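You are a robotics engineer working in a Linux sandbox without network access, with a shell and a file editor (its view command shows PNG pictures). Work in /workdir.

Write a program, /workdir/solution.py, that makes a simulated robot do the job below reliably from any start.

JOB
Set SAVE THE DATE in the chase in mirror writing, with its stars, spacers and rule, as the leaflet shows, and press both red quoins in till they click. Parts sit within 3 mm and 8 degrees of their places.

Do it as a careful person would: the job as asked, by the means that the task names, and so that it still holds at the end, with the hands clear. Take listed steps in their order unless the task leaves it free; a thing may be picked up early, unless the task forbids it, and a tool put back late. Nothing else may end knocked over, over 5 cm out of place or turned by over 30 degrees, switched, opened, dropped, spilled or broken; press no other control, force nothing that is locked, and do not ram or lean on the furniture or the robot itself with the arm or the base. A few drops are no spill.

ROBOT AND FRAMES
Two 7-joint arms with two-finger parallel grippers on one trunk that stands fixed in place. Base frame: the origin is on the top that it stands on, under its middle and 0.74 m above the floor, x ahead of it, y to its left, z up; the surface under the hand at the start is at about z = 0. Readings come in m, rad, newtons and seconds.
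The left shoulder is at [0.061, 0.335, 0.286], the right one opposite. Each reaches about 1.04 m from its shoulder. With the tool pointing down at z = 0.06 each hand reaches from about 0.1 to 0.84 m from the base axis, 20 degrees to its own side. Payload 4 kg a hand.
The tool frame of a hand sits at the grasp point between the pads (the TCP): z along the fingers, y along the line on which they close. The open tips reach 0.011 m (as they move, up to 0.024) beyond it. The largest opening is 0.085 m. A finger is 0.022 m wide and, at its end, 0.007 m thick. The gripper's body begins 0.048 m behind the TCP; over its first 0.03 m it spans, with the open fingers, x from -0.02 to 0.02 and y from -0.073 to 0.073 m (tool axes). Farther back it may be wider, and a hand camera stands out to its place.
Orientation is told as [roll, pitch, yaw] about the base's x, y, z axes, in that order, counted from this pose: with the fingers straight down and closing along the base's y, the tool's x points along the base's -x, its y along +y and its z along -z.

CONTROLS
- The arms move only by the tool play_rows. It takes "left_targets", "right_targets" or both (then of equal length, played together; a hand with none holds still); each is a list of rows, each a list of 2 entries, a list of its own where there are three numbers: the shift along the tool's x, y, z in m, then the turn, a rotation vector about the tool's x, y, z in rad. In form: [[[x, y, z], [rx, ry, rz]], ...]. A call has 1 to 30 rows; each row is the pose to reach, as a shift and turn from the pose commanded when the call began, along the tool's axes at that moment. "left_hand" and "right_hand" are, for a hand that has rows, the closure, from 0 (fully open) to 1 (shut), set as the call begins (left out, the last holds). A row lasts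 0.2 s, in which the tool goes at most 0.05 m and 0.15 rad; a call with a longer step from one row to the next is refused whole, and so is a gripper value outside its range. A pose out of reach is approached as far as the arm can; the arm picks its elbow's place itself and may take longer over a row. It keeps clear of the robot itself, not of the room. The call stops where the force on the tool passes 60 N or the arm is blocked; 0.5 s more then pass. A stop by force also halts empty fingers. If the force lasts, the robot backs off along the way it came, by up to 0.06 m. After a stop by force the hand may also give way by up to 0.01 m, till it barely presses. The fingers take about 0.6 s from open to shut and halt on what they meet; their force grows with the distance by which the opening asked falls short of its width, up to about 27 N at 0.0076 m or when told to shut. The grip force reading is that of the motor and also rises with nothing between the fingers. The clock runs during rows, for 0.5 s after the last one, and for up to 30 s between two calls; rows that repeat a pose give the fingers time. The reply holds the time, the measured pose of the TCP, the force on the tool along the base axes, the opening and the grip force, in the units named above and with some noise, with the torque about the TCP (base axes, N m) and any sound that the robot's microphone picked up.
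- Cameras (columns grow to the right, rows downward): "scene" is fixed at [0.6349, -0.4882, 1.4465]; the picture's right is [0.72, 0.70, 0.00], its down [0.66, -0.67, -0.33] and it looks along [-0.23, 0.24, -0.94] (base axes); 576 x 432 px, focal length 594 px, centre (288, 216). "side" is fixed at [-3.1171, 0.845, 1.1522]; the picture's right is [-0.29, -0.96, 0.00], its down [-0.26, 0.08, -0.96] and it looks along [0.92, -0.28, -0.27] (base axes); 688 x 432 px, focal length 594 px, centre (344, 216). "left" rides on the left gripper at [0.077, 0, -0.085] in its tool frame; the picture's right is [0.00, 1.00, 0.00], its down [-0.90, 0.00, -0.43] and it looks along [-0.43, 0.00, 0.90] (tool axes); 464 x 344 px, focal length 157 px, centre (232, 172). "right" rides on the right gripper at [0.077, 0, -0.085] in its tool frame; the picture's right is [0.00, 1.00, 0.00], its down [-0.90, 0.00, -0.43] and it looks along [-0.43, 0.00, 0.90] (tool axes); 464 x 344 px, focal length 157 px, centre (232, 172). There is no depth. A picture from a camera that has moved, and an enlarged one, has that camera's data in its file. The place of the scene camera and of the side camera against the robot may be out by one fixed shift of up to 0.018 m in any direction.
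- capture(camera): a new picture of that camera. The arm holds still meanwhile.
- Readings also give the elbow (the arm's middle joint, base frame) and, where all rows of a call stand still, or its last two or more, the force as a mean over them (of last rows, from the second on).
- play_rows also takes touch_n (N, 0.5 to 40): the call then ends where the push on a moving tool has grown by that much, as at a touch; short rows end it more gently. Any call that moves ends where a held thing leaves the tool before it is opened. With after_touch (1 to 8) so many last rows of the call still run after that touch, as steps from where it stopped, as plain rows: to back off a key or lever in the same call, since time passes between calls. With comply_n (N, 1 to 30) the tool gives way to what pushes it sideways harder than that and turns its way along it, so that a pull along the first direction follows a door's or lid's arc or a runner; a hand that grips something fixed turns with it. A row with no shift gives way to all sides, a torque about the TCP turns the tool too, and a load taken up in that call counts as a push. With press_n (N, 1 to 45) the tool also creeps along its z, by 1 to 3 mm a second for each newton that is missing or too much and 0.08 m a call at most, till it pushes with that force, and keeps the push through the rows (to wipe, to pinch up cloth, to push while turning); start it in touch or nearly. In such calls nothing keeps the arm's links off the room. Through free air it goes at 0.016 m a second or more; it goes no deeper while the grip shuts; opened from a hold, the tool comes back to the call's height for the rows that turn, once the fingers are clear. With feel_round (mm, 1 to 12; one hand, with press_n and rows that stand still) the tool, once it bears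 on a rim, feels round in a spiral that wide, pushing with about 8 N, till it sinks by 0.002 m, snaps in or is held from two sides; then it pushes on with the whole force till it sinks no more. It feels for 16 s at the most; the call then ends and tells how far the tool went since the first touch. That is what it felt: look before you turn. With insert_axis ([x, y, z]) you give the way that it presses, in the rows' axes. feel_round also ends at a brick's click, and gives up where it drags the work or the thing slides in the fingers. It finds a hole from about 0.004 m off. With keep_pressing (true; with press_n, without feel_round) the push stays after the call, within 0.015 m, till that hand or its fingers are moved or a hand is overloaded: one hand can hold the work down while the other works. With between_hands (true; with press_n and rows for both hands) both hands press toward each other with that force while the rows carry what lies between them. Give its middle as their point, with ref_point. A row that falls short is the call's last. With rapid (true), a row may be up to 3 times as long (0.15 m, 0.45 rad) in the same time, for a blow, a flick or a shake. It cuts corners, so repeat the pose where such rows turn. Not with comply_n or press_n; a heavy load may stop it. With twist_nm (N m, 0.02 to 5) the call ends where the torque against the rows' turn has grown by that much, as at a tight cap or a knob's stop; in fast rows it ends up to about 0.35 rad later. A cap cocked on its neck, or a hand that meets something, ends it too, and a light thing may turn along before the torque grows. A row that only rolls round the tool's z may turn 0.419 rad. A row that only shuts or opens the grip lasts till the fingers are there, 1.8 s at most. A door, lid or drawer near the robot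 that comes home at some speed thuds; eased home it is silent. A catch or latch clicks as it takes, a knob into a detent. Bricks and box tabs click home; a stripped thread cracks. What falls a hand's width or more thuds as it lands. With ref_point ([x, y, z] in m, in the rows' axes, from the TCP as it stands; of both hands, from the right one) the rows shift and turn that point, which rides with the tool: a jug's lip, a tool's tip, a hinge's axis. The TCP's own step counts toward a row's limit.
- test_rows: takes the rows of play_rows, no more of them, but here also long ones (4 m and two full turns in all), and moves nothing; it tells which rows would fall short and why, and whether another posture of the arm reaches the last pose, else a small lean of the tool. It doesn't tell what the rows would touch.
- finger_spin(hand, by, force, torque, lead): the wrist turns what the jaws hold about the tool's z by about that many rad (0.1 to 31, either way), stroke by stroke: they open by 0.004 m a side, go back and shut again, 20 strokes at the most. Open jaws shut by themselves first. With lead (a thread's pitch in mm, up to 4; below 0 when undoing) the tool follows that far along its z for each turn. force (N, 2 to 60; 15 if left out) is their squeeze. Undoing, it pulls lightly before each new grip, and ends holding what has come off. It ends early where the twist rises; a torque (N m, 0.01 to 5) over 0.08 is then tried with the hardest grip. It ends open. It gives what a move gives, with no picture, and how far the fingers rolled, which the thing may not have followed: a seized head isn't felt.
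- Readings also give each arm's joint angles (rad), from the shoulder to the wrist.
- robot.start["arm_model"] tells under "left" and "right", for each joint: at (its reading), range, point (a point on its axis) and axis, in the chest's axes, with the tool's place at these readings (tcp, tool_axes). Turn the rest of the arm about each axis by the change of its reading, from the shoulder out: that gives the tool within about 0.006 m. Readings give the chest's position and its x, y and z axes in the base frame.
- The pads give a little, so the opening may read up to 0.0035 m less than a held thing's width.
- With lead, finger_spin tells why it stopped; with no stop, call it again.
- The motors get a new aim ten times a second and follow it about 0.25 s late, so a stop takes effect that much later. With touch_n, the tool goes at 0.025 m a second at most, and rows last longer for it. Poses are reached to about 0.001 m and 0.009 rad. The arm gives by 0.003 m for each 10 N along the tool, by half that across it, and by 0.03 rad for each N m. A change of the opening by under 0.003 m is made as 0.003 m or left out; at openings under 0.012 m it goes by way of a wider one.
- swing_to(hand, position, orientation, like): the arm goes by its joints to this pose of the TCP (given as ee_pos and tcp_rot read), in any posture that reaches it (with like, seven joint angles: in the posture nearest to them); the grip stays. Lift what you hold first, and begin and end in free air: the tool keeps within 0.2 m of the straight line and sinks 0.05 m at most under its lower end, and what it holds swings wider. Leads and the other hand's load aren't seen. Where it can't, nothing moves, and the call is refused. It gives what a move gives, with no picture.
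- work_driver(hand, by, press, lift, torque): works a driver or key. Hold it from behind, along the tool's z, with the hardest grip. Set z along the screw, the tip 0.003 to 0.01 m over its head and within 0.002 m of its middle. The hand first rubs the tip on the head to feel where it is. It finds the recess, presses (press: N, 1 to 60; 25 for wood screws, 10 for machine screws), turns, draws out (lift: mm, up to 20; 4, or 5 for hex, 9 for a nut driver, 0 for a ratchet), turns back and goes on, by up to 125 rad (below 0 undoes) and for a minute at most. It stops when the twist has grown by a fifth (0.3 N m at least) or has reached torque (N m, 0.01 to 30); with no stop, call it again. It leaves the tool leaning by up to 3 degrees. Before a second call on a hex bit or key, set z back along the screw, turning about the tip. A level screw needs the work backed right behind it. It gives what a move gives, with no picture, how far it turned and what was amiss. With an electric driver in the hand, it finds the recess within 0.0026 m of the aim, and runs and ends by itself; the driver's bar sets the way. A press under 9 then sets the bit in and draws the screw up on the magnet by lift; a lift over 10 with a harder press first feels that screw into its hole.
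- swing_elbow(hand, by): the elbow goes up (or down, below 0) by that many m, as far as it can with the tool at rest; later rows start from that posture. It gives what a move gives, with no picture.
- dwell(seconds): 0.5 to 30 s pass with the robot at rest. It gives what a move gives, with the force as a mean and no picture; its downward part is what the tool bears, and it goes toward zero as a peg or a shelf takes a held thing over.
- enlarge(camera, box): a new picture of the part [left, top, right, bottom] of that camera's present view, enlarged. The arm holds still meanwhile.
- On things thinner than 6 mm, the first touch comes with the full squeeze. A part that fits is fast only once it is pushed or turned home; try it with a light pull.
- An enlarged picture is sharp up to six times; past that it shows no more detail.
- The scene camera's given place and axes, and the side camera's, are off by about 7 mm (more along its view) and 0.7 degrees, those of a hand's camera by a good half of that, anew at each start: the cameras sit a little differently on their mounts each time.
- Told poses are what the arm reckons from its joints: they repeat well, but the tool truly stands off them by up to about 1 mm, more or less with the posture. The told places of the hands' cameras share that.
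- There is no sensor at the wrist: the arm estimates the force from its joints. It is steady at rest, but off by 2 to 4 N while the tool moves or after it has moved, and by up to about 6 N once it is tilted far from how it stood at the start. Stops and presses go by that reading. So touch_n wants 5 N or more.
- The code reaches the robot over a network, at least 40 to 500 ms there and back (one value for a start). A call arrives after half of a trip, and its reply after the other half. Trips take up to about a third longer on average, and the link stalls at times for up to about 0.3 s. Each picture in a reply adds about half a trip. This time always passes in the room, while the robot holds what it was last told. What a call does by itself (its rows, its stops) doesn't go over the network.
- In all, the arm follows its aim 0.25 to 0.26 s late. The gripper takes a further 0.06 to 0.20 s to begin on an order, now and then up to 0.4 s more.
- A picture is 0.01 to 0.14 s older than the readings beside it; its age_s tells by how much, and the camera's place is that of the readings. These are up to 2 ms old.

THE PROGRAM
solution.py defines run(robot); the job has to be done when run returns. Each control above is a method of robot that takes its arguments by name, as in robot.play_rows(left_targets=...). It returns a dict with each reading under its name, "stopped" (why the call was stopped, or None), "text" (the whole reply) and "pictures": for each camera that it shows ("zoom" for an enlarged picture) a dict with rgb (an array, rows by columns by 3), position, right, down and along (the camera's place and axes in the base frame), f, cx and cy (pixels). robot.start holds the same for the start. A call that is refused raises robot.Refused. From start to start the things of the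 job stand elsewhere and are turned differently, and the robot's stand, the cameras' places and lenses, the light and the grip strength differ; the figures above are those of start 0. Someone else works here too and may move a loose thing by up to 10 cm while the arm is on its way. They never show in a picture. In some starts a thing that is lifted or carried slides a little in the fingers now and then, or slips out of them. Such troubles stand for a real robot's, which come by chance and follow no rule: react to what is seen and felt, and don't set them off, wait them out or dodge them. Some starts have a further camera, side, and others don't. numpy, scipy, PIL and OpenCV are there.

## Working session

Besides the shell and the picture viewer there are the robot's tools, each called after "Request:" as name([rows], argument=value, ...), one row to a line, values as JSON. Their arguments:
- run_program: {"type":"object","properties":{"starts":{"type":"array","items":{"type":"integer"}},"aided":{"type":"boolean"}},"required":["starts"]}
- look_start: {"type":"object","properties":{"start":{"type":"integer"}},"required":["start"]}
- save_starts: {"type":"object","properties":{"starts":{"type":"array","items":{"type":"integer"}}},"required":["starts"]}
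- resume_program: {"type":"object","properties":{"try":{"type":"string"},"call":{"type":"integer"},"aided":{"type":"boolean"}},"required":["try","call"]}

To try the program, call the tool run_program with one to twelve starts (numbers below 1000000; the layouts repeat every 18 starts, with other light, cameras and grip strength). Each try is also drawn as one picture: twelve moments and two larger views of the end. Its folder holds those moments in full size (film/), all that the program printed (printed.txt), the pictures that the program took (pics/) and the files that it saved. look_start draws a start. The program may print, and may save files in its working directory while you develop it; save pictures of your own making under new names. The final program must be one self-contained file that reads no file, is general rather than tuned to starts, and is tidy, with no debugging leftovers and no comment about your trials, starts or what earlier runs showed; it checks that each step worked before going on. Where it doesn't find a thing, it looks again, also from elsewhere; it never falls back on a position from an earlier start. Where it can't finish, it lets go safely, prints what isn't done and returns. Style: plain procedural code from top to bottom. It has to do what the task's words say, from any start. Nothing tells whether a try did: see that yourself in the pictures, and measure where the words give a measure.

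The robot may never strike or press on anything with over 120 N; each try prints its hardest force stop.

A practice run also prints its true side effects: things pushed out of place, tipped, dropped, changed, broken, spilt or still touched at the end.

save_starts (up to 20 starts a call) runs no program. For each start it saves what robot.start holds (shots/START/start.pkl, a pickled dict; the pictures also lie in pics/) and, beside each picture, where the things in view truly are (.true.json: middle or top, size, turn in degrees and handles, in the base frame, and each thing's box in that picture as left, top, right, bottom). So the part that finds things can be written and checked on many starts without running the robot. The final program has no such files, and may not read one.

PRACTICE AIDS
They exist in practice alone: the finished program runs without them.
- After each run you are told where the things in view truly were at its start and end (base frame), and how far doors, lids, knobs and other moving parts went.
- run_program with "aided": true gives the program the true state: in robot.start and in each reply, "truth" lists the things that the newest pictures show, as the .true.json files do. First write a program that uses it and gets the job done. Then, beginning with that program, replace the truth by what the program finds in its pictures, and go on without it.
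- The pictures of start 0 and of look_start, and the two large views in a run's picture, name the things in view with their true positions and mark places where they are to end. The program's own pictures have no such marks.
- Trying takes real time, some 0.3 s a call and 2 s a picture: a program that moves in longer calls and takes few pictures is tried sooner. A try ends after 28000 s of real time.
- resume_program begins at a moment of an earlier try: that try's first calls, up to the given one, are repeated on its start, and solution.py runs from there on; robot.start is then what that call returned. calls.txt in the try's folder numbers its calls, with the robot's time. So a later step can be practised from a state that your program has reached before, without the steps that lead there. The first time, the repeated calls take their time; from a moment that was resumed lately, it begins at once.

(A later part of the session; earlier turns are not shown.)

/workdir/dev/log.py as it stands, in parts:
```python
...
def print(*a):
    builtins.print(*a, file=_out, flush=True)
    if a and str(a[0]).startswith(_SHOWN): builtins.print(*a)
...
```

```bash
cd /workdir; cat > dev/short.py <<'EOF'
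"compact event list of a try"
import sys,re
out=[];zero=0;pic=0
for l in open(f'/workdir/runs/{sys.argv[1]}/log.txt'):
    m=re.match(r'\s+\[pic (\d+)',l)
    if m: pic=int(m[1])
    if not l.startswith(('!','Not')): continue
    l=l.strip()[2:]
    m=re.match(r'inspect \S+ at (\[.*?\]) views (\d+) score (\S+)',l)
    if m and float(m[3])<0.62 and zero>=0:
        zero+=1
        if zero>2: continue
    else:
        if zero>2: out.append(f'   ... {zero-2} more poor inspections')
        zero=0
    l=re.sub(r'\s+',' ',l).replace('inspect','i').replace('strangers','str').replace('mishap at','M').replace('views','v').replace('score','s').replace('relay steps','steps')
    out.append(f'{pic} '+l)
print('\n'.join(out))
EOF
python3 dev/short.py 018_start1 | cut -c1-150
```

```text
19 M 113.3: DROPPED A
24 i A at [0.265 0.069] v 5 s 1.22 pos [0.265 0.069 0.021] up [0. 0.01 1. ] str [[0.265, 0.069, 0.021]]
29 M 165.8: DROPPED V
34 i V at [ 0.3 -0.068] v 5 s 1.16 pos [ 0.3 -0.06 0.04] up [-0.02 -0.02 1. ] str []
34 V: right cost 1.44 pick [ 0.02 -0.02] twist 0.1 clock 179.0 steps 0 to [ 0.18 -0.06 0. ] lean -0.00 twist 1.3
34 M 206.1: the V has slipped out of the fingers
39 i V at [ 0.301 -0.06 ] v 5 s 1.15 pos [ 0.294 -0.059 0.039] up [ 0.03 -0.01 1. ] str []
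39 V: right cost 1.41 pick [-0.03 -0.01] twist -0.5 clock 219.2 steps 0 to [ 0.18 -0.06 0. ] lean -0.00 twist 1.8
44 i V at [ 0.178 -0.061] v 5 s 1.26 pos [ 0.178 -0.061 0.021] up [ 0.02 -0.01 1. ] str [[0.178, -0.061, 0.021]]
49 M 303.3: DROPPED E
54 i E at [ 0.365 -0.157] v 5 s 0.93 pos [ 0.377 -0.19 0.017] up [ 0.03 -1. 0.03] str []
54 E: left cost 13.35 pick [-0.47 -0.03] twist -1.6 clock 316.4 steps 1 to [ 0.18 -0.18 0. ] lean -0.50 twist 1.8
59 i E at [ 0.176 -0.172] v 5 s 0.82 pos [ 0.174 -0.172 0.012] up [-0.01 -1. 0.01] str []
59 E: right cost 5.91 pick [-0.46 -0.01] twist 1.0 clock 372.1 steps 0 to [0.5 0.34 0. ] lean 1.10 twist 0.5
59 M 400.2: the fingers did not close on the E
64 i E at [ 0.174 -0.172] v 5 s 0.85 pos [ 0.152 -0.081 0.013] up [-0. 1. 0.02] str []
68 i E at [ 0.152 -0.081] v 4 s 0.90 pos [ 0.153 -0.081 0.013] up [-0. -1. 0.01] str []
68 E: right cost 4.99 pick [-0.46 -0. ] twist 0.8 clock 437.2 steps 0 to [0.14 0.08 0. ] lean 1.10 twist 2.1
88 i E at [0.331 0.242] v 5 s 0.48 pos [0.261 0.251 0.039] up [0.04 0.01 1. ] str []
93 i E at [ 0.406 -0.28 ] v 5 s 0.43 pos [ 0.464 -0.249 0.039] up [-0.06 -0.24 0.97] str []
   ... 19 more poor inspections
196 M 1013.0: the E is not seen in the fingers
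201 i E at [ 0.178 -0.121] v 5 s 1.26 pos [ 0.178 -0.121 0.021] up [-0.02 -0.03 1. ] str [[0.178, -0.121, 0.021]]
210 M 1109.5: DROPPED T
215 i T at [ 0.387 -0.239] v 5 s 1.29 pos [ 0.387 -0.239 0.026] up [0. 0. 1.] str [[0.387, -0.239, 0.026]]
220 M 1161.2: DROPPED H
225 i H at [ 0.389 -0.195] v 5 s 0.90 pos [ 0.365 -0.172 0.017] up [ 0.01 -1. 0.04] str []
225 H: left cost 6.41 pick [-0.43 0.01] twist -2.3 clock 1174.4 steps 0 to [ 0.22 -0.32 0. ] lean 1.10 twist -1.1
230 i H at [ 0.221 -0.32 ] v 5 s 1.08 pos [ 0.221 -0.32 0.021] up [-0. -0.02 1. ] str [[0.221, -0.32, 0.021]]
235 M 1271.7: DROPPED E
240 i E at [ 0.314 -0.09 ] v 5 s 1.14 pos [ 0.333 -0.083 0.052] up [ 0.19 -0.02 0.98] str []
240 E: left cost 1.78 pick [-0.19 -0.02] twist 1.3 clock 1284.8 steps 0 to [ 0.18 -0.12 0. ] lean -0.00 twist -1.6
245 i E at [ 0.179 -0.12 ] v 5 s 1.26 pos [ 0.179 -0.12 0.021] up [ 0.02 -0. 1. ] str [[0.179, -0.12, 0.021]]
258 M 1424.9: DROPPED D
263 i D at [ 0.319 -0.045] v 5 s 0.92 pos [ 0.272 -0.044 0.018] up [-0.02 -0. -1. ] str []
263 D: right cost 11.72 pick [-0.47 -0.02] twist 1.0 clock 1438.0 steps 1 to [0.16 0.16 0. ] lean 1.10 twist 1.7
268 i D at [0.151 0.162] v 5 s 0.89 pos [0.171 0.159 0.012] up [ 0.01 -1. 0.02] str []
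268 D: right cost 4.10 pick [ 1.06 -0.02] twist 1.7 clock 1478.9 steps 0 to [0.2 0.08 0. ] lean -0.50 twist -1.0
273 i D at [0.2 0.08] v 5 s 0.95 pos [0.197 0.088 0.011] up [-1. 0.01 0.01] str []
273 D: right cost 5.44 pick [-0.46 -0.01] twist 0.6 clock 1526.3 steps 0 to [0.48 0.36 0. ] lean 1.10 twist 0.5
278 i D at [0.481 0.361] v 5 s 1.20 pos [0.481 0.361 0.021] up [ 0.01 -0.01 1. ] str [[0.481, 0.361, 0.021]]
283 M 1627.7: DROPPED A
288 i A at [0.291 0.048] v 5 s 1.21 pos [0.291 0.048 0.022] up [0. 0.01 1. ] str [[0.291, 0.048, 0.021]]
289 M 1661.0: the fingers met something above the A
294 i A at [0.292 0.049] v 5 s 1.25 pos [0.292 0.049 0.021] up [ 0.01 -0. 1. ] str [[0.292, 0.049, 0.021]]
295 M 1686.7: the fingers met something above the A
300 i A at [0.292 0.049] v 5 s 1.21 pos [0.292 0.049 0.022] up [-0.02 -0.02 1. ] str [[0.292, 0.049, 0.021]]
300 A: right cost 1.82 pick [-0.3 0. ] twist 1.1 clock 1699.8 steps 0 to [0.22 0.06 0. ] lean -0.30 twist 0.5
305 i A at [0.219 0.06 ] v 5 s 1.29 pos [0.219 0.06 0.021] up [-0.01 0.01 1. ] str [[0.219, 0.06, 0.021]]
310 M 1806.0: the T has slipped out of the fingers
315 i T at [ 0.338 -0.366] v 5 s 1.33 pos [ 0.338 -0.366 0.026] up [ 0.02 -0. 1. ] str [[0.338, -0.366, 0.026]]
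316 M 1843.2: DROPPED T
321 i T at [ 0.322 -0.006] v 5 s 0.92 pos [0.34 0.005 0.024] up [0.48 0.88 0.02] str []
321 T: right cost 13.02 pick [ 0.02 -0.5 ] twist -0.6 clock 1856.8 steps 1 to [0.22 0.06 0. ] lean -0.00 twist -1.7
326 i T at [0.228 0.056] v 5 s 0.98 pos [0.227 0.055 0.012] up [ 0.01 -1. 0.01] str []
326 T: right cost 4.74 pick [-0.46 0.01] twist -1.7 clock 1895.1 steps 0 to [0.36 0.26 0.005] lean 1.10 twist -1.0
326 M 1917.6: the arm falls short
331 i T at [0.34 0.32] v 5 s 1.29 pos [0.34 0.321 0.026] up [0.02 0.02 1. ] str [[0.34, 0.32, 0.026]]
336 M 1994.4: DROPPED E
349 i E at [0.22 0.02] v 5 s 0.43 pos [ 0.284 -0.006 0.05 ] up [0.05 0.03 1. ] str []
357 i E at [0.331 0.242] v 5 s 0.48 pos [0.353 0.159 0.039] up [0.06 0.06 1. ] str []
   ... 20 more poor inspections
462 STUCK no E is to be found
463 M 2538.7: DROPPED star
468 i star at [ 0.371 -0.021] v 5 s 1.08 pos [ 0.36 -0.023 0.039] up [ 0. -0.01 1. ] str []
468 star: right cost 1.46 pick [0. 0.01] twist -0.3 clock 2551.9 steps 0 to [0.46 0.08 0. ] lean -0.00 twist 1.0
473 i star at [0.459 0.081] v 5 s 1.05 pos [0.459 0.081 0.021] up [0.01 0.01 1. ] str [[0.459, 0.081, 0.021]]
478 M 2632.9: the spacer is not where it was
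483 i spacer at [0.157 0.038] v 5 s 0.68 pos [ 0.236 -0.022 0.033] up [-0.2 -0.97 0.13] str []
487 i spacer at [ 0.236 -0.022] v 4 s 0.67 pos [ 0.243 -0.017 0.046] up [ 0.18 -0.11 0.98] str []
488 M 2685.2: the spacer has slipped out of the fingers
493 i spacer at [ 0.353 -0.118] v 5 s 0.79 pos [ 0.388 -0.123 0.008] up [ 1. -0.03 0.01] str []
493 spacer: right cost 8.76 pick [-0.57 -0.03] twist -1.9 clock 2698.3 steps 0 to [0.36 0.32 0.005] lean 1.00 twist -0.9
493 M 2721.2: the arm falls short
493 M 2735.3: the arm falls short
498 i spacer at [0.498 0.1 ] v 5 s 0.65 pos [0.58 0.08 0.044] up [-0.8 0.04 0.6 ] str [[0.498, 0.1, 0.021]]
501 i spacer at [0.58 0.08] v 3 s 0.69 pos [0.589 0.026 0.017] up [ 0.03 -1. 0. ] str [[0.498, 0.1, 0.021]]
506 i spacer at [0.5 0.1] v 5 s 0.79 pos [0.5 0.1 0.02] up [0.12 0. 0.99] str [[0.5, 0.1, 0.021]]
506 spacer: right cost 2.42 pick [ 0.42 -0. ] twist -1.0 clock 2811.1 steps 0 to [0.36 0.22 0.005] lean 0.30 twist 0.6
511 i spacer at [0.36 0.217] v 5 s 0.83 pos [0.361 0.219 0.025] up [ 0.02 -0.01 1. ] str [[0.36, 0.217, 0.026]]
516 M 2918.7: DROPPED rule
521 i rule at [ 0.35 -0.039] v 5 s 0.83 pos [ 0.347 -0.04 0.041] up [-0.01 -0.03 1. ] str []
521 rule: right cost 1.78 pick [-0.01 0.03] twist -0.8 clock 2933.6 steps 0 to [ 0.14 -0.06 0. ] lean -0.00 twist 1.9
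526 i rule at [ 0.14 -0.06] v 5 s 0.87 pos [ 0.14 -0.06 0.023] up [-0.03 0.05 1. ] str [[0.14, -0.06, 0.02]]
531 M 3034.7: DROPPED quoin
536 i quoin at [ 0.355 -0.193] v 5 s 0.80 pos [ 0.36 -0.186 0.013] up [-1. 0.02 -0.02] str [[0.355, -0.193, 0.026]]
536 quoin: left cost 6.42 pick [-0.49 -0.03] twist 1.9 clock 3047.8 steps 0 to [ 0.16 -0.22 0. ] lean 1.10 twist -1.5
555 i quoin at [0.331 0.242] v 5 s 0.35 pos [0.411 0.18 0.044] up [0.34 0.21 0.92] str []
560 i quoin at [ 0.406 -0.28 ] v 5 s 0.13 pos [ 0.324 -0.299 0.056] up [-0.82 0.57 -0.04] str []
   ... 18 more poor inspections
659 chase doubted [[-0.0045, -0.0005, 0.0], [0.0, 0.0, 0.0041]]
661 3619.8 heard: snap
667 i quoin at [0.331 0.242] v 5 s 0.12 pos [0.327 0.158 0.035] up [ 0.72 -0.09 0.69] str []
672 i quoin at [ 0.406 -0.28 ] v 5 s 0.12 pos [ 0.479 -0.241 0.062] up [ 0.22 -0.96 0.18] str []
   ... 18 more poor inspections
777 STUCK no quoin is to be found
778 t done: the quoin at [-0.081 0.042] in the chase
778 t done: the quoin at [-0.081 -0.042] in the chase
```

```bash
cd /workdir; sed -i 's/if zero>2: continue/if zero>1: continue/; s/if zero>2: out.append(f.   ... {zero-2}/if zero>1: out.append(f'"'"'   ... {zero-1}/' dev/short.py; for s in 8 10; do echo == $s; python3 dev/short.py 018_start$s | cut -c1-125 | uniq -f3 | awk '!(/ s 1\.[0-9]+ .*str \[\[/)'; done
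```

```text
== 8
17 M 120.0: FALSE CHECK S
22 i S at [ 0.336 -0.073] v 5 s 1.04 pos [ 0.336 -0.073 0.027] up [-0.02 0.04 1. ] str []
29 M 216.9: FALSE CHECK V
34 i V at [ 0.33 -0.031] v 5 s 1.04 pos [ 0.33 -0.031 0.028] up [-0.01 0.05 1. ] str []
35 M 259.7: DROPPED E
45 M 332.4: the spacer is not where it was
50 i spacer at [ 0.181 -0.201] v 5 s 0.89 pos [ 0.18 -0.199 0.024] up [0.01 0.01 1. ] str []
50 spacer: left cost 0.37 pick [0.01 0.01] twist 1.6 clock 349.2 steps 0 to [ 0.16 -0.12 0. ] lean -0.00 twist 1.1
55 i spacer at [ 0.16 -0.121] v 5 s 0.81 pos [ 0.16 -0.121 0.019] up [-0.02 -0. 1. ] str [[0.16, -0.121, 0.021]]
56 M 399.0: the spacer is not where it was
61 i spacer at [ 0.16 -0.121] v 5 s 0.79 pos [ 0.16 -0.121 0.019] up [-0. -0. 1.] str []
61 spacer: left cost 0.11 pick [-0. -0.] twist -2.0 clock 415.9 steps 0 to [ 0.16 -0.12 0. ] lean -0.00 twist 0.1
66 i spacer at [ 0.161 -0.12 ] v 5 s 0.80 pos [ 0.159 -0.12 0.019] up [-0.03 0. 1. ] str []
66 spacer: left cost 0.09 pick [0.03 0. ] twist -1.4 clock 465.9 steps 0 to [ 0.16 -0.12 0. ] lean -0.00 twist 1.6
72 i spacer at [ 0.22 -0.12] v 5 s 0.74 pos [ 0.157 -0.121 0.019] up [-0.03 -0.02 1. ] str []
76 i spacer at [ 0.157 -0.121] v 4 s 0.67 pos [ 0.157 -0.121 0.019] up [0.03 0.01 1. ] str []
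89 i spacer at [0.22 0.02] v 5 s 0.62 pos [0.242 0.017 0.052] up [ 0.59 -0. 0.81] str []
94 i spacer at [0.273 0.301] v 5 s 0.61 pos [0.27 0.274 0.044] up [ 0.11 -0.11 0.99] str []
   ... 1 more poor inspections
103 swing refused it found no way there; nothing moved
108 i spacer at [ 0.36 -0.12] v 5 s 0.62 pos [ 0.31 -0.068 0.036] up [ 0.21 -0.96 0.19] str []
109 swing refused it found no way there; nothing moved
114 i spacer at [ 0.36 -0.26] v 5 s 0.34 pos [ 0.333 -0.151 0.012] up [ 1. -0.03 0.02] str []
119 i spacer at [0.36 0.02] v 5 s 0.71 pos [0.455 0.025 0.028] up [-0.36 0.04 0.93] str []
121 i spacer at [0.455 0.025] v 2 s 0.00
   ... 3 more poor inspections
144 i spacer at [0.36 0.16] v 5 s 0.62 pos [0.437 0.158 0.028] up [-0.03 -0.06 1. ] str []
150 i spacer at [ 0.22 -0.54] v 5 s 0.61 pos [ 0.261 -0.618 0.011] up [0.98 0.11 0.18] str []
   ... 3 more poor inspections
169 i spacer at [ 0.36 -0.54] v 5 s 0.62 pos [ 0.325 -0.605 0.015] up [0.15 0.97 0.17] str []
174 i spacer at [0.36 0.3 ] v 5 s 0.47 pos [0.26 0.282 0.024] up [ 0.77 -0.64 0.09] str []
   ... 4 more poor inspections
194 M 1164.1: DROPPED spacer
199 i spacer at [0.304 0.058] v 5 s 0.87 pos [0.299 0.026 0.026] up [-1. 0.02 0.01] str []
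199 spacer: right cost 7.13 pick [-0.46 -0.02] twist 1.0 clock 1180.5 steps 0 to [0.14 0.08 0. ] lean 1.10 twist -1.6
219 i spacer at [0.273 0.301] v 5 s 0.60 pos [0.27 0.276 0.044] up [-0.2 0.09 0.98] str []
   ... 1 more poor inspections
231 i spacer at [ 0.22 -0.12] v 5 s 0.63 pos [ 0.257 -0.081 0.029] up [-0.37 0.1 0.92] str []
236 i spacer at [0.36 0.02] v 5 s 0.71 pos [0.455 0.025 0.027] up [-0.34 -0.06 0.94] str []
238 i spacer at [0.455 0.025] v 2 s 0.00
   ... 2 more poor inspections
249 swing refused it found no way there; nothing moved
254 i spacer at [ 0.36 -0.12] v 5 s 0.64 pos [ 0.31 -0.068 0.036] up [-0.23 0.96 0.17] str []
259 i spacer at [0.36 0.3 ] v 5 s 0.39 pos [0.26 0.275 0.03 ] up [-0.09 -0.99 0.1 ] str []
   ... 9 more poor inspections
308 i spacer at [ 0.22 -0.54] v 5 s 0.63 pos [ 0.274 -0.603 0.021] up [ 0.19 -0.02 0.98] str []
313 i spacer at [ 0.36 -0.54] v 5 s 0.65 pos [ 0.335 -0.604 0.022] up [-0.15 0.17 0.97] str []
317 i spacer at [ 0.335 -0.604] v 4 s 0.67 pos [ 0.361 -0.616 0.012] up [-0.96 -0. 0.28] str []
326 M 1949.4: DROPPED H
331 i H at [ 0.312 -0.012] v 5 s 0.90 pos [ 0.273 -0.009 0.02 ] up [-0. -0. -1.] str []
331 H: right cost 11.89 pick [-0.47 -0. ] twist 0.7 clock 1965.4 steps 1 to [0.04 0.12 0. ] lean 1.10 twist -1.9
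331 M 2015.2: the arm falls short
339 i H at [0.08 0.16] v 5 s 0.89 pos [0.049 0.117 0.012] up [-1. -0.03 0. ] str []
348 i H at [0.273 0.301] v 5 s 0.50 pos [0.259 0.225 0.038] up [0.07 0.35 0.93] str []
   ... 3 more poor inspections
371 i H at [ 0.22 -0.12] v 5 s 0.62 pos [ 0.159 -0.183 0.006] up [ 0.21 -0.1 -0.97] str []
376 i H at [0.36 0.16] v 5 s 0.44 pos [0.342 0.252 0.036] up [-0.11 0.02 0.99] str []
   ... 14 more poor inspections
445 STUCK no H is to be found
449 M 2658.3: the arm falls short
452 M 2691.3: FALSE CHECK spacer
457 i spacer at [ 0.253 -0.084] v 5 s 0.88 pos [ 0.253 -0.085 0.027] up [ 0.02 -0.01 1. ] str []
462 M 2759.4: DROPPED D
467 i D at [ 0.258 -0.067] v 5 s 0.94 pos [ 0.258 -0.023 0.03 ] up [0.84 0.29 0.46] str []
467 D: left cost 4.98 pick [-0.36 0.31] twist 1.6 clock 2775.7 steps 0 to [ 0.08 -0.16 0. ] lean 0.70 twist 1.5
477 M 2899.5: the A has slipped out of the fingers
483 M 2949.7: DROPPED A
488 A: left cost 1.84 pick [-0.1 0. ] twist -0.3 clock 2966.2 steps 0 to [0.34 0.34 0.005] lean -0.10 twist 1.1
502 M 3092.6: DROPPED E
507 i E at [0.222 0.096] v 5 s 1.22 pos [0.221 0.092 0.039] up [0.01 0. 1. ] str []
507 E: right cost 1.31 pick [-0.01 0. ] twist 0.5 clock 3108.9 steps 0 to [0.14 0.08 0. ] lean -0.00 twist 0.0
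527 i E at [0.273 0.301] v 5 s 0.44 pos [0.288 0.376 0.017] up [-0.99 -0.06 0.12] str []
   ... 18 more poor inspections
620 STUCK no E is to be found
624 M 3775.5: the arm falls short
629 M 3834.1: DROPPED rule
634 i rule at [0.307 0.042] v 5 s 0.78 pos [0.296 0.034 0.021] up [ 0. -1. 0.02] str []
634 rule: right cost 31.39 pick [-0.47 0.02] twist 0.9 clock 3861.9 steps 1 to [0. 0.18 0. ] lean 1.10 twist -1.6
634 M 3890.2: the arm falls short
634 swing refused it found no way there; nothing moved
634 M 3933.8: the arm falls short
634 swing refused it found no way there; nothing moved
634 M 3936.2: the arm falls short
634 swing refused it found no way there; nothing moved
634 M 3938.6: the arm falls short
634 swing refused it found no way there; nothing moved
634 M 3941.1: the arm falls short
634 swing refused it found no way there; nothing moved
634 M 3943.4: the arm falls short
634 swing refused it found no way there; nothing moved
634 M 3945.8: the arm falls short
634 swing refused it found no way there; nothing moved
634 M 3948.2: the arm falls short
634 swing refused it found no way there; nothing moved
634 M 3950.6: the arm falls short
634 swing refused it found no way there; nothing moved
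634 M 3953.0: the arm falls short
634 swing refused it found no way there; nothing moved
634 M 3955.4: the arm falls short
634 swing refused it found no way there; nothing moved
634 M 3957.8: the arm falls short
634 swing refused it found no way there; nothing moved
634 M 3960.2: the arm falls short
634 STUCK the rule cannot be set: the arm falls short
634 swing refused it found no way there; nothing moved
634 M 3963.8: the arm falls short
634 swing refused it found no way there; nothing moved
634 M 3966.2: the arm falls short
634 swing refused it found no way there; nothing moved
634 M 3968.6: the arm falls short
634 swing refused it found no way there; nothing moved
634 M 3971.0: the arm falls short
634 swing refused it found no way there; nothing moved
634 M 3973.4: the arm falls short
634 swing refused it found no way there; nothing moved
634 M 3975.8: the arm falls short
634 swing refused it found no way there; nothing moved
634 M 3978.2: the arm falls short
634 swing refused it found no way there; nothing moved
634 M 3980.5: the arm falls short
634 swing refused it found no way there; nothing moved
634 M 3982.9: the arm falls short
634 swing refused it found no way there; nothing moved
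634 M 3985.3: the arm falls short
634 swing refused it found no way there; nothing moved
634 M 3987.7: the arm falls short
634 swing refused it found no way there; nothing moved
634 M 3990.1: the arm falls short
634 swing refused it found no way there; nothing moved
634 M 3992.4: the arm falls short
634 swing refused it found no way there; nothing moved
634 M 3994.8: the arm falls short
634 swing refused it found no way there; nothing moved
634 M 3997.2: the arm falls short
634 swing refused it found no way there; nothing moved
634 M 3999.6: the arm falls short
634 STUCK the quoin cannot be set: the arm falls short
634 swing refused it found no way there; nothing moved
634 M 4003.2: the arm falls short
634 swing refused it found no way there; nothing moved
634 M 4005.6: the arm falls short
634 swing refused it found no way there; nothing moved
634 M 4008.0: the arm falls short
634 swing refused it found no way there; nothing moved
634 M 4010.4: the arm falls short
634 swing refused it found no way there; nothing moved
634 M 4012.8: the arm falls short
634 swing refused it found no way there; nothing moved
634 M 4015.2: the arm falls short
634 swing refused it found no way there; nothing moved
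634 M 4017.6: the arm falls short
634 swing refused it found no way there; nothing moved
634 M 4020.0: the arm falls short
634 swing refused it found no way there; nothing moved
634 M 4022.4: the arm falls short
634 swing refused it found no way there; nothing moved
634 M 4024.8: the arm falls short
634 swing refused it found no way there; nothing moved
634 M 4027.2: the arm falls short
634 swing refused it found no way there; nothing moved
634 M 4029.6: the arm falls short
634 swing refused it found no way there; nothing moved
634 M 4032.0: the arm falls short
634 swing refused it found no way there; nothing moved
634 M 4034.3: the arm falls short
634 swing refused it found no way there; nothing moved
634 M 4036.8: the arm falls short
634 swing refused it found no way there; nothing moved
634 M 4039.2: the arm falls short
634 STUCK the quoin cannot be set: the arm falls short
634 swing refused it found no way there; nothing moved
634 4044.6 heard: thud
637 t done: the spacer at [-0.064 -0.042] in the chase
637 t done: the star at [-0.045 -0.042] in the chase
637 t done: the spacer at [-0.064 -0.042] in the chase
637 t done: the rule at [0. 0.] in the chase
637 t done: the quoin at [-0.081 0.042] in the chase
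637 t done: the quoin at [-0.081 -0.042] in the chase
== 10
15 M 79.9: DROPPED S
25 M 143.9: DROPPED A
30 i A at [0.356 0.034] v 5 s 1.04 pos [0.378 0.008 0.032] up [ 0. -0.59 0.81] str []
30 A: right cost 2.02 pick [-0.33 0. ] twist -1.0 clock 157.1 steps 0 to [0.46 0.08 0. ] lean 0.30 twist 0.0
40 M 256.0: DROPPED V
50 M 318.9: DROPPED E
68 M 432.4: DROPPED H
73 H: right cost 1.85 pick [0.14 0.01] twist 0.0 clock 445.7 steps 0 to [ 0.46 -0.16 0. ] lean -0.20 twist -1.3
87 M 573.8: DROPPED spacer
92 i spacer at [ 0.292 -0.076] v 5 s 0.97 pos [ 0.286 -0.079 0.031] up [-0. -0.38 0.92] str []
92 spacer: left cost 1.63 pick [0.3 0. ] twist 1.1 clock 587.0 steps 0 to [ 0.22 -0.08 0. ] lean -0.10 twist -1.0
97 i spacer at [ 0.22 -0.08] v 5 s 0.85 pos [ 0.22 -0.08 0.02] up [-0.01 0.02 1. ] str [[0.22, -0.08, 0.021]]
106 M 722.2: DROPPED D
111 D: right cost 3.34 pick [-0.47 0.43] twist 0.7 clock 735.9 steps 0 to [ 0.28 -0.18 0. ] lean -0.00 twist 1.2
129 M 880.5: DROPPED E
134 i E at [0.282 0.113] v 5 s 0.89 pos [0.255 0.14 0.01 ] up [-1. 0.01 0.01] str []
134 E: left cost 5.19 pick [-0.46 -0.02] twist 1.7 clock 893.7 steps 0 to [ 0.44 -0.2 0. ] lean 1.10 twist 1.1
144 M 1005.0: DROPPED star
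149 i star at [ 0.277 -0.241] v 5 s 0.91 pos [ 0.294 -0.269 0.016] up [ 1. -0.01 0.01] str []
149 star: right cost 5.08 pick [-0.46 -0.01] twist -1.3 clock 1018.9 steps 0 to [ 0.48 -0.22 0. ] lean 1.10 twist -1.8
159 M 1121.5: DROPPED spacer
164 i spacer at [ 0.272 -0.045] v 5 s 0.85 pos [ 0.258 -0.034 0.012] up [0.04 1. 0. ] str []
164 spacer: right cost 7.99 pick [-0.37 -0.04] twist -0.9 clock 1134.6 steps 0 to [0.16 0.04 0. ] lean 1.20 twist 0.7
164 M 1160.2: the fingers met something above the spacer
169 i spacer at [ 0.258 -0.034] v 5 s 0.88 pos [ 0.238 -0.036 0.013] up [0.02 1. 0.06] str []
169 spacer: left cost 6.86 pick [-0.51 -0.03] twist -1.9 clock 1173.5 steps 0 to [ 0.48 -0.2 0. ] lean 1.00 twist 1.0
174 i spacer at [ 0.48 -0.201] v 5 s 0.86 pos [ 0.481 -0.201 0.02 ] up [-0.01 0.01 1. ] str [[0.48, -0.201, 0.021], [0.556, -
179 M 1283.2: DROPPED rule
184 i rule at [ 0.361 -0.024] v 5 s 0.54 pos [ 0.334 -0.022 0.035] up [0. 0.09 1. ] str []
   ... 1 more poor inspections
194 i rule at [ 0.36 -0.12] v 5 s 0.71 pos [ 0.334 -0.022 0.035] up [-0. -0.12 0.99] str []
198 i rule at [ 0.334 -0.022] v 4 s 0.42 pos [ 0.331 -0.022 0.036] up [0.01 0.08 1. ] str []
   ... 6 more poor inspections
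232 i rule at [0.22 0.16] v 5 s 0.66 pos [0.267 0.183 0.006] up [ 0.03 0.99 -0.1 ] str []
236 i rule at [0.267 0.183] v 4 s 0.62 pos [0.247 0.257 0.004] up [-0.01 -0.63 -0.78] str []
241 i rule at [ 0.36 -0.26] v 5 s 0.55 pos [ 0.311 -0.22 0.008] up [-0.02 0.67 -0.74] str []
   ... 8 more poor inspections
288 i rule at [ 0.22 -0.4 ] v 5 s 0.62 pos [ 0.219 -0.401 0.006] up [-0. 0.48 -0.88] str []
293 i rule at [0.36 0.44] v 5 s 0.61 pos [0.317 0.375 0.01 ] up [-0.02 0.96 -0.27] str []
   ... 5 more poor inspections
318 STUCK no rule is to be found
319 M 1883.3: DROPPED quoin
324 i quoin at [0.378 0.087] v 5 s 0.83 pos [0.373 0.06 0.03 ] up [-0.07 0.03 1. ] str []
324 quoin: left cost 19.32 pick [0.17 0.03] twist -0.9 clock 1896.2 steps 0 to [0.46 0.06 0. ] lean 0.10 twist -0.6
329 i quoin at [0.461 0.06 ] v 5 s 0.85 pos [0.461 0.06 0.02 ] up [0.03 0.01 1. ] str [[0.461, 0.06, 0.021]]
332 1984.9 heard: snap
334 M 1999.2: DROPPED quoin
339 i quoin at [0.347 0.056] v 5 s 0.74 pos [ 0.35 0.114 -0. ] up [ 0.02 0.04 -1. ] str []
343 i quoin at [0.35 0.114] v 4 s 0.77 pos [ 0.35 0.114 -0.001] up [ 0. -0.04 -1. ] str []
343 quoin: right cost 11.37 pick [-0.43 0. ] twist -0.7 clock 2026.6 steps 1 to [0.18 0.16 0. ] lean 1.10 twist 1.8
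348 i quoin at [0.169 0.161] v 5 s 0.97 pos [0.171 0.16 0.012] up [-0.01 -1. -0.01] str []
348 quoin: right cost 4.78 pick [-0.48 -0.01] twist 1.7 clock 2073.8 steps 0 to [0.32 0.26 0.005] lean 1.10 twist -1.1
348 M 2103.8: the arm falls short
353 i quoin at [ 0.5 -0.12] v 5 s 0.95 pos [ 0.5 -0.12 0.02] up [-0.03 0.04 1. ] str [[0.5, -0.12, 0.021]]
356 2180.9 heard: snap
360 t done: the E at [-0.062 0.042] in the chase
360 t done: the quoin at [-0.081 -0.042] in the chase
```

```bash
cd /workdir; for s in 19 5 22; do echo == $s; python3 dev/short.py 018_start$s | cut -c1-125 | awk '!(/ s 1\.[0-9]+ .*str \[\[/)' | awk '/swing refused/{n++; if(n>3)next} /arm falls short/{m++; if(m>5)next} {print}' | awk '!(/ i .* s 0\.[3-6]/ && ++k>4)'; done
```

```text
== 19
15 M 101.2: DROPPED S
20 i S at [ 0.335 -0.179] v 5 s 0.78 pos [ 0.306 -0.192 0.015] up [0.97 0.26 0.04] str []
20 S: right cost 8.73 pick [-0.04 -0.04] twist 1.9 clock 119.5 steps 1 to [ 0.24 -0.2 0. ] lean -0.30 twist -0.4
25 i S at [ 0.238 -0.191] v 5 s 0.92 pos [ 0.238 -0.191 0.008] up [ 1. -0.04 0.03] str []
25 S: right cost 5.73 pick [-0.44 -0.04] twist 1.1 clock 185.2 steps 0 to [ 0.12 -0.02 0. ] lean 1.10 twist 0.8
35 M 313.2: DROPPED A
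40 i A at [ 0.276 -0.068] v 5 s 1.23 pos [ 0.277 -0.072 0.039] up [ 0. -0. 1.] str []
40 A: left cost 1.31 pick [-0. -0.] twist 1.3 clock 331.4 steps 0 to [ 0.18 -0.08 0. ] lean -0.00 twist 1.7
50 M 428.4: DROPPED V
55 i V at [0.326 0.002] v 5 s 1.08 pos [0.31 0.004 0.032] up [-0. 0.48 0.88] str []
55 V: left cost 1.82 pick [ 0.3 -0. ] twist -0.4 clock 446.7 steps 0 to [0.22 0.06 0. ] lean -0.20 twist -0.9
69 M 573.5: DROPPED spacer
74 i spacer at [ 0.333 -0.036] v 5 s 0.88 pos [ 0.343 -0.028 0.038] up [ 0.01 -0.01 1. ] str []
74 spacer: right cost 1.54 pick [ 0.01 -0.01] twist 0.7 clock 591.6 steps 0 to [0.22 0.06 0. ] lean -0.00 twist 1.8
79 i spacer at [0.221 0.061] v 5 s 0.68 pos [0.269 0.015 0.038] up [-0. -0.02 1. ] str [[0.221, 0.061, 0.021]]
83 i spacer at [0.269 0.015] v 4 s 0.69 pos [0.267 0.009 0.036] up [ 0.3 -0. 0.95] str [[0.221, 0.061, 0.021]]
88 i spacer at [0.221 0.06 ] v 5 s 0.69 pos [0.268 0.016 0.038] up [ 0.04 -0.04 1. ] str [[0.221, 0.06, 0.021]]
92 i spacer at [0.268 0.016] v 4 s 0.75 pos [0.221 0.06 0.02 ] up [0.01 0.02 1. ] str [[0.221, 0.06, 0.021]]
97 M 745.5: the T is not where it was
103 M 787.4: DROPPED T
108 i T at [ 0.361 -0.105] v 5 s 0.90 pos [ 0.37 -0.121 0.012] up [-0. -1. -0.02] str []
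108 T: right cost 9.91 pick [-0.3 0.02] twist -2.3 clock 805.5 steps 1 to [ 0.34 -0.2 0.005] lean -0.30 twist -1.0
113 i T at [ 0.345 -0.192] v 5 s 0.97 pos [ 0.346 -0.192 0.017] up [-0.01 -1. 0. ] str []
113 T: left cost 5.25 pick [-0.47 -0.01] twist 2.1 clock 860.0 steps 0 to [ 0.22 -0.26 0. ] lean 1.10 twist -1.1
122 i T at [ 0.22 -0.4 ] v 5 s 0.42 pos [ 0.295 -0.366 0.019] up [0.99 0.05 0.15] str []
   ... 17 more poor inspections
227 M 1601.0: DROPPED H
243 M 1706.5: FALSE CHECK spacer
248 i spacer at [ 0.24 -0.013] v 5 s 0.89 pos [ 0.24 -0.013 0.027] up [0.04 0.02 1. ] str []
   ... 19 more poor inspections
375 STUCK no T is to be found
376 M 2473.9: DROPPED E
381 i E at [ 0.449 -0.254] v 5 s 0.87 pos [ 0.413 -0.224 0.007] up [-0. -0.01 -1. ] str []
381 E: left cost 12.70 pick [-0.48 0. ] twist -1.8 clock 2493.6 steps 1 to [ 0.4 -0.28 0.005] lean 1.10 twist -0.7
386 i E at [ 0.398 -0.289] v 5 s 0.94 pos [ 0.399 -0.288 0.017] up [-0. 1. 0.] str []
386 E: right cost 5.64 pick [-0.47 0. ] twist -1.9 clock 2575.1 steps 0 to [0.5 0.24 0. ] lean 1.10 twist -1.1
396 M 2695.8: DROPPED star
401 i star at [0.351 0.083] v 5 s 1.01 pos [0.339 0.074 0.012] up [-0.01 -1. -0. ] str []
401 star: left cost 4.70 pick [-0.47 -0.02] twist -2.0 clock 2713.8 steps 0 to [ 0.44 -0.2 0.005] lean 1.10 twist 1.1
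417 M 2884.9: FALSE CHECK rule
   ... 1 more poor inspections
   ... 17 more poor inspections
539 i rule at [ 0.22 -0.54] v 5 s 0.27 pos [ 0.29 -0.426 0.074] up [-0.83 0.34 0.44] str []
   ... 1 more poor inspections
544 STUCK no rule is to be found
545 M 3642.2: DROPPED quoin
550 i quoin at [ 0.384 -0.195] v 5 s 0.81 pos [ 0.379 -0.208 0.012] up [-1. 0.02 -0.05] str [[0.384, -0.195, 0.026]]
550 quoin: right cost 7.81 pick [-0.52 -0.02] twist -2.3 clock 3663.8 steps 0 to [0.4 0.24 0.005] lean 1.10 twist -1.0
550 M 3700.1: the arm falls short
550 M 3702.5: the arm falls short
550 M 3705.0: the arm falls short
550 M 3707.4: the arm falls short
550 M 3709.7: the arm falls short
551 M 3763.4: DROPPED quoin
556 i quoin at [0.442 0.113] v 5 s 0.93 pos [0.436 0.119 0.007] up [-1. -0.04 -0.01] str [[0.442, 0.113, 0.021], [0.399, 0.22
556 quoin: right cost 7.35 pick [-0.48 0.04] twist 1.6 clock 3786.4 steps 0 to [0.16 0.16 0. ] lean 1.10 twist 1.8
561 i quoin at [0.161 0.161] v 5 s 0.92 pos [0.161 0.161 0.019] up [-0.01 -0.01 1. ] str [[0.161, 0.161, 0.021]]
564 3898.0 heard: snap
568 t done: the E at [-0.023 -0.042] in the chase
568 t done: the star at [-0.045 -0.042] in the chase
568 t done: the rule at [0. 0.] in the chase
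568 t done: the quoin at [-0.081 0.042] in the chase
568 t done: the quoin at [-0.081 -0.042] in the chase
== 5
15 M 95.6: DROPPED S
27 M 186.9: FALSE CHECK A
32 i A at [0.216 0.121] v 5 s 1.05 pos [0.216 0.12 0.028] up [ 0.03 -0.05 1. ] str []
33 M 247.6: DROPPED V
38 i V at [0.268 0.172] v 5 s 1.09 pos [0.252 0.125 0.034] up [-0.37 0.2 0.91] str []
38 V: left cost 3.31 pick [ 0.01 -0.38] twist 1.6 clock 264.7 steps 0 to [0.26 0.06 0. ] lean -0.20 twist -0.8
48 M 369.9: DROPPED E
60 M 452.4: FALSE CHECK spacer
65 i spacer at [0.277 0.133] v 5 s 0.83 pos [0.277 0.132 0.028] up [-0.01 0. 1. ] str []
66 M 500.2: DROPPED T
71 i T at [0.288 0.109] v 5 s 1.19 pos [0.304 0.137 0.028] up [ 0.02 -0.01 1. ] str []
71 T: left cost 3.28 pick [-0.02 -0.01] twist 0.9 clock 517.3 steps 0 to [0.3 0.06 0. ] lean -0.00 twist 0.5
105 M 800.8: DROPPED T
111 M 831.6: the fingers met something above the T
117 M 874.0: the fingers met something above the T
122 T: right cost 2.63 pick [0.3 0. ] twist 0.9 clock 891.7 steps 0 to [0.28 0.06 0. ] lean 0.30 twist 0.8
136 M 1017.0: DROPPED star
141 i star at [0.324 0.317] v 5 s 0.94 pos [0.341 0.27 0.012] up [ 0.02 -1. 0.04] str []
145 i star at [0.341 0.27 ] v 4 s 0.88 pos [0.341 0.27 0.013] up [ 0. -1. -0.02] str []
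145 star: left cost 10.48 pick [0.08 0. ] twist -0.8 clock 1050.9 steps 1 to [0.4 0.26 0. ] lean 0.10 twist -1.4
150 i star at [0.399 0.251] v 5 s 0.97 pos [0.399 0.251 0.012] up [-0.01 1. 0.01] str []
150 star: left cost 6.69 pick [-0.46 0.02] twist -1.4 clock 1099.3 steps 0 to [0.26 0.76 0. ] lean 1.10 twist -1.8
162 M 1221.3: FALSE CHECK spacer
167 i spacer at [0.324 0.228] v 5 s 0.87 pos [0.324 0.227 0.028] up [ 0.05 -0.04 1. ] str []
168 M 1260.5: DROPPED rule
173 rule: right cost 2.50 pick [-0.1 -0.11] twist -0.1 clock 1278.2 steps 0 to [ 0.44 -0.08 0. ] lean -0.10 twist -1.8
173 M 1308.8: the rule has slipped out of the fingers
178 i rule at [0.4 0.115] v 5 s 0.85 pos [0.4 0.116 0.022] up [-0.01 -0.02 1. ] str [[0.4, 0.115, 0.02]]
185 1395.8 heard: snap
185 M 1398.8: FALSE CHECK quoin
190 i quoin at [0.357 0.149] v 5 s 0.83 pos [0.356 0.148 0.028] up [ 0.07 -0.02 1. ] str []
191 M 1438.1: DROPPED quoin
196 i quoin at [0.217 0.074] v 5 s 0.85 pos [0.217 0.075 0.02 ] up [-0.02 0.08 1. ] str [[0.217, 0.074, 0.021]]
196 quoin: left cost 2.47 pick [-0.08 0.08] twist -0.4 clock 1457.5 steps 0 to [0.26 0.06 0. ] lean -0.10 twist 1.5
201 i quoin at [0.259 0.058] v 5 s 0.93 pos [0.259 0.059 0.02 ] up [ 0.02 -0.05 1. ] str [[0.259, 0.058, 0.021]]
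204 1546.5 heard: snap
== 22
15 M 95.0: DROPPED S
29 M 186.8: DROPPED V
34 i V at [0.381 0.013] v 5 s 0.98 pos [0.384 0.045 0.012] up [ 1. -0.01 0.03] str []
34 V: right cost 8.14 pick [ 0.03 -0.01] twist -0.6 clock 204.7 steps 1 to [0.4 0.04 0. ] lean -0.00 twist 0.4
39 i V at [0.403 0.048] v 5 s 1.01 pos [0.404 0.048 0.012] up [ 1. -0.01 0.01] str []
39 V: right cost 4.71 pick [-0.46 -0.01] twist 0.4 clock 261.2 steps 0 to [0.46 0.04 0. ] lean 1.10 twist -1.2
57 M 431.4: DROPPED T
62 i T at [ 0.327 -0.112] v 5 s 1.27 pos [ 0.33 -0.102 0.039] up [-0. 0. 1.] str []
62 T: right cost 1.32 pick [ 0. -0.] twist -0.2 clock 447.0 steps 0 to [ 0.24 -0.14 0. ] lean -0.00 twist -1.0
72 M 558.7: DROPPED H
77 i H at [ 0.319 -0.064] v 5 s 1.23 pos [ 0.322 -0.036 0.039] up [-0.02 -0.01 1. ] str []
77 H: right cost 1.43 pick [-0.01 -0.02] twist -0.2 clock 574.3 steps 0 to [0.4 0.04 0. ] lean -0.00 twist 1.3
87 M 671.0: DROPPED E
92 i E at [0.303 0.081] v 5 s 0.92 pos [0.302 0.036 0.025] up [0.04 0.97 0.25] str []
92 E: right cost 15.46 pick [ 0.06 -0.26] twist 1.2 clock 686.4 steps 1 to [0.36 0.1 0. ] lean 0.10 twist 0.3
97 i E at [0.352 0.103] v 5 s 1.00 pos [0.353 0.106 0.013] up [0.01 1. 0. ] str []
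97 E: right cost 5.27 pick [1.07 0.02] twist -1.3 clock 743.5 steps 0 to [0.36 0.1 0. ] lean -0.50 twist 2.0
111 M 888.1: DROPPED star
116 i star at [ 0.323 -0.052] v 5 s 1.02 pos [ 0.301 -0.044 0.029] up [-1. 0.01 -0. ] str []
116 star: right cost 4.80 pick [-0.47 -0.01] twist 1.4 clock 905.8 steps 0 to [0.16 0.2 0. ] lean 1.10 twist 1.4
126 M 1006.6: DROPPED D
131 i D at [ 0.324 -0.143] v 5 s 0.98 pos [ 0.329 -0.168 0.016] up [-0.53 0.85 -0.05] str []
131 D: right cost 9.04 pick [-0.46 -0.06] twist 1.4 clock 1022.7 steps 1 to [ 0.32 -0.24 0.005] lean 0.10 twist 0.7
136 i D at [ 0.328 -0.245] v 5 s 1.00 pos [ 0.329 -0.245 0.017] up [ 0.01 1. -0. ] str []
136 D: right cost 5.23 pick [-0.47 -0.01] twist -0.8 clock 1066.7 steps 0 to [0.46 0.02 0. ] lean 1.10 twist -1.5
162 M 1308.8: DROPPED spacer
167 i spacer at [ 0.197 -0.099] v 5 s 0.77 pos [ 0.197 -0.098 0.02 ] up [-0.05 -0.04 1. ] str [[0.197, -0.099, 0.021]]
172 M 1373.5: DROPPED rule
176 i rule at [ 0.478 -0.099] v 4 s 0.93 pos [ 0.467 -0.097 0.004] up [ 0. -1. 0.] str [[0.478, -0.099, 0.02]]
176 rule: left cost 19.40 pick [-0.38 0. ] twist -1.2 clock 1386.5 steps 1 to [ 0.5 -0.28 0. ] lean 1.20 twist 0.8
180 i rule at [ 0.499 -0.289] v 4 s 0.92 pos [ 0.504 -0.269 0.059] up [-1. 0. 0.01] str []
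180 rule: right cost 7.11 pick [1.06 0.01] twist -1.9 clock 1462.5 steps 0 to [ 0.5 -0.28 0. ] lean -0.50 twist -1.5
184 i rule at [ 0.501 -0.28 ] v 4 s 0.99 pos [ 0.501 -0.281 0.022] up [-0.01 0.02 1. ] str [[0.501, -0.28, 0.02]]
191 1574.6 heard: snap
191 M 1577.4: FALSE CHECK quoin
196 i quoin at [0.299 0.058] v 5 s 0.79 pos [0.299 0.058 0.028] up [0. 0.03 1. ] str []
197 M 1624.8: DROPPED quoin
205 1673.6 heard: snap
```

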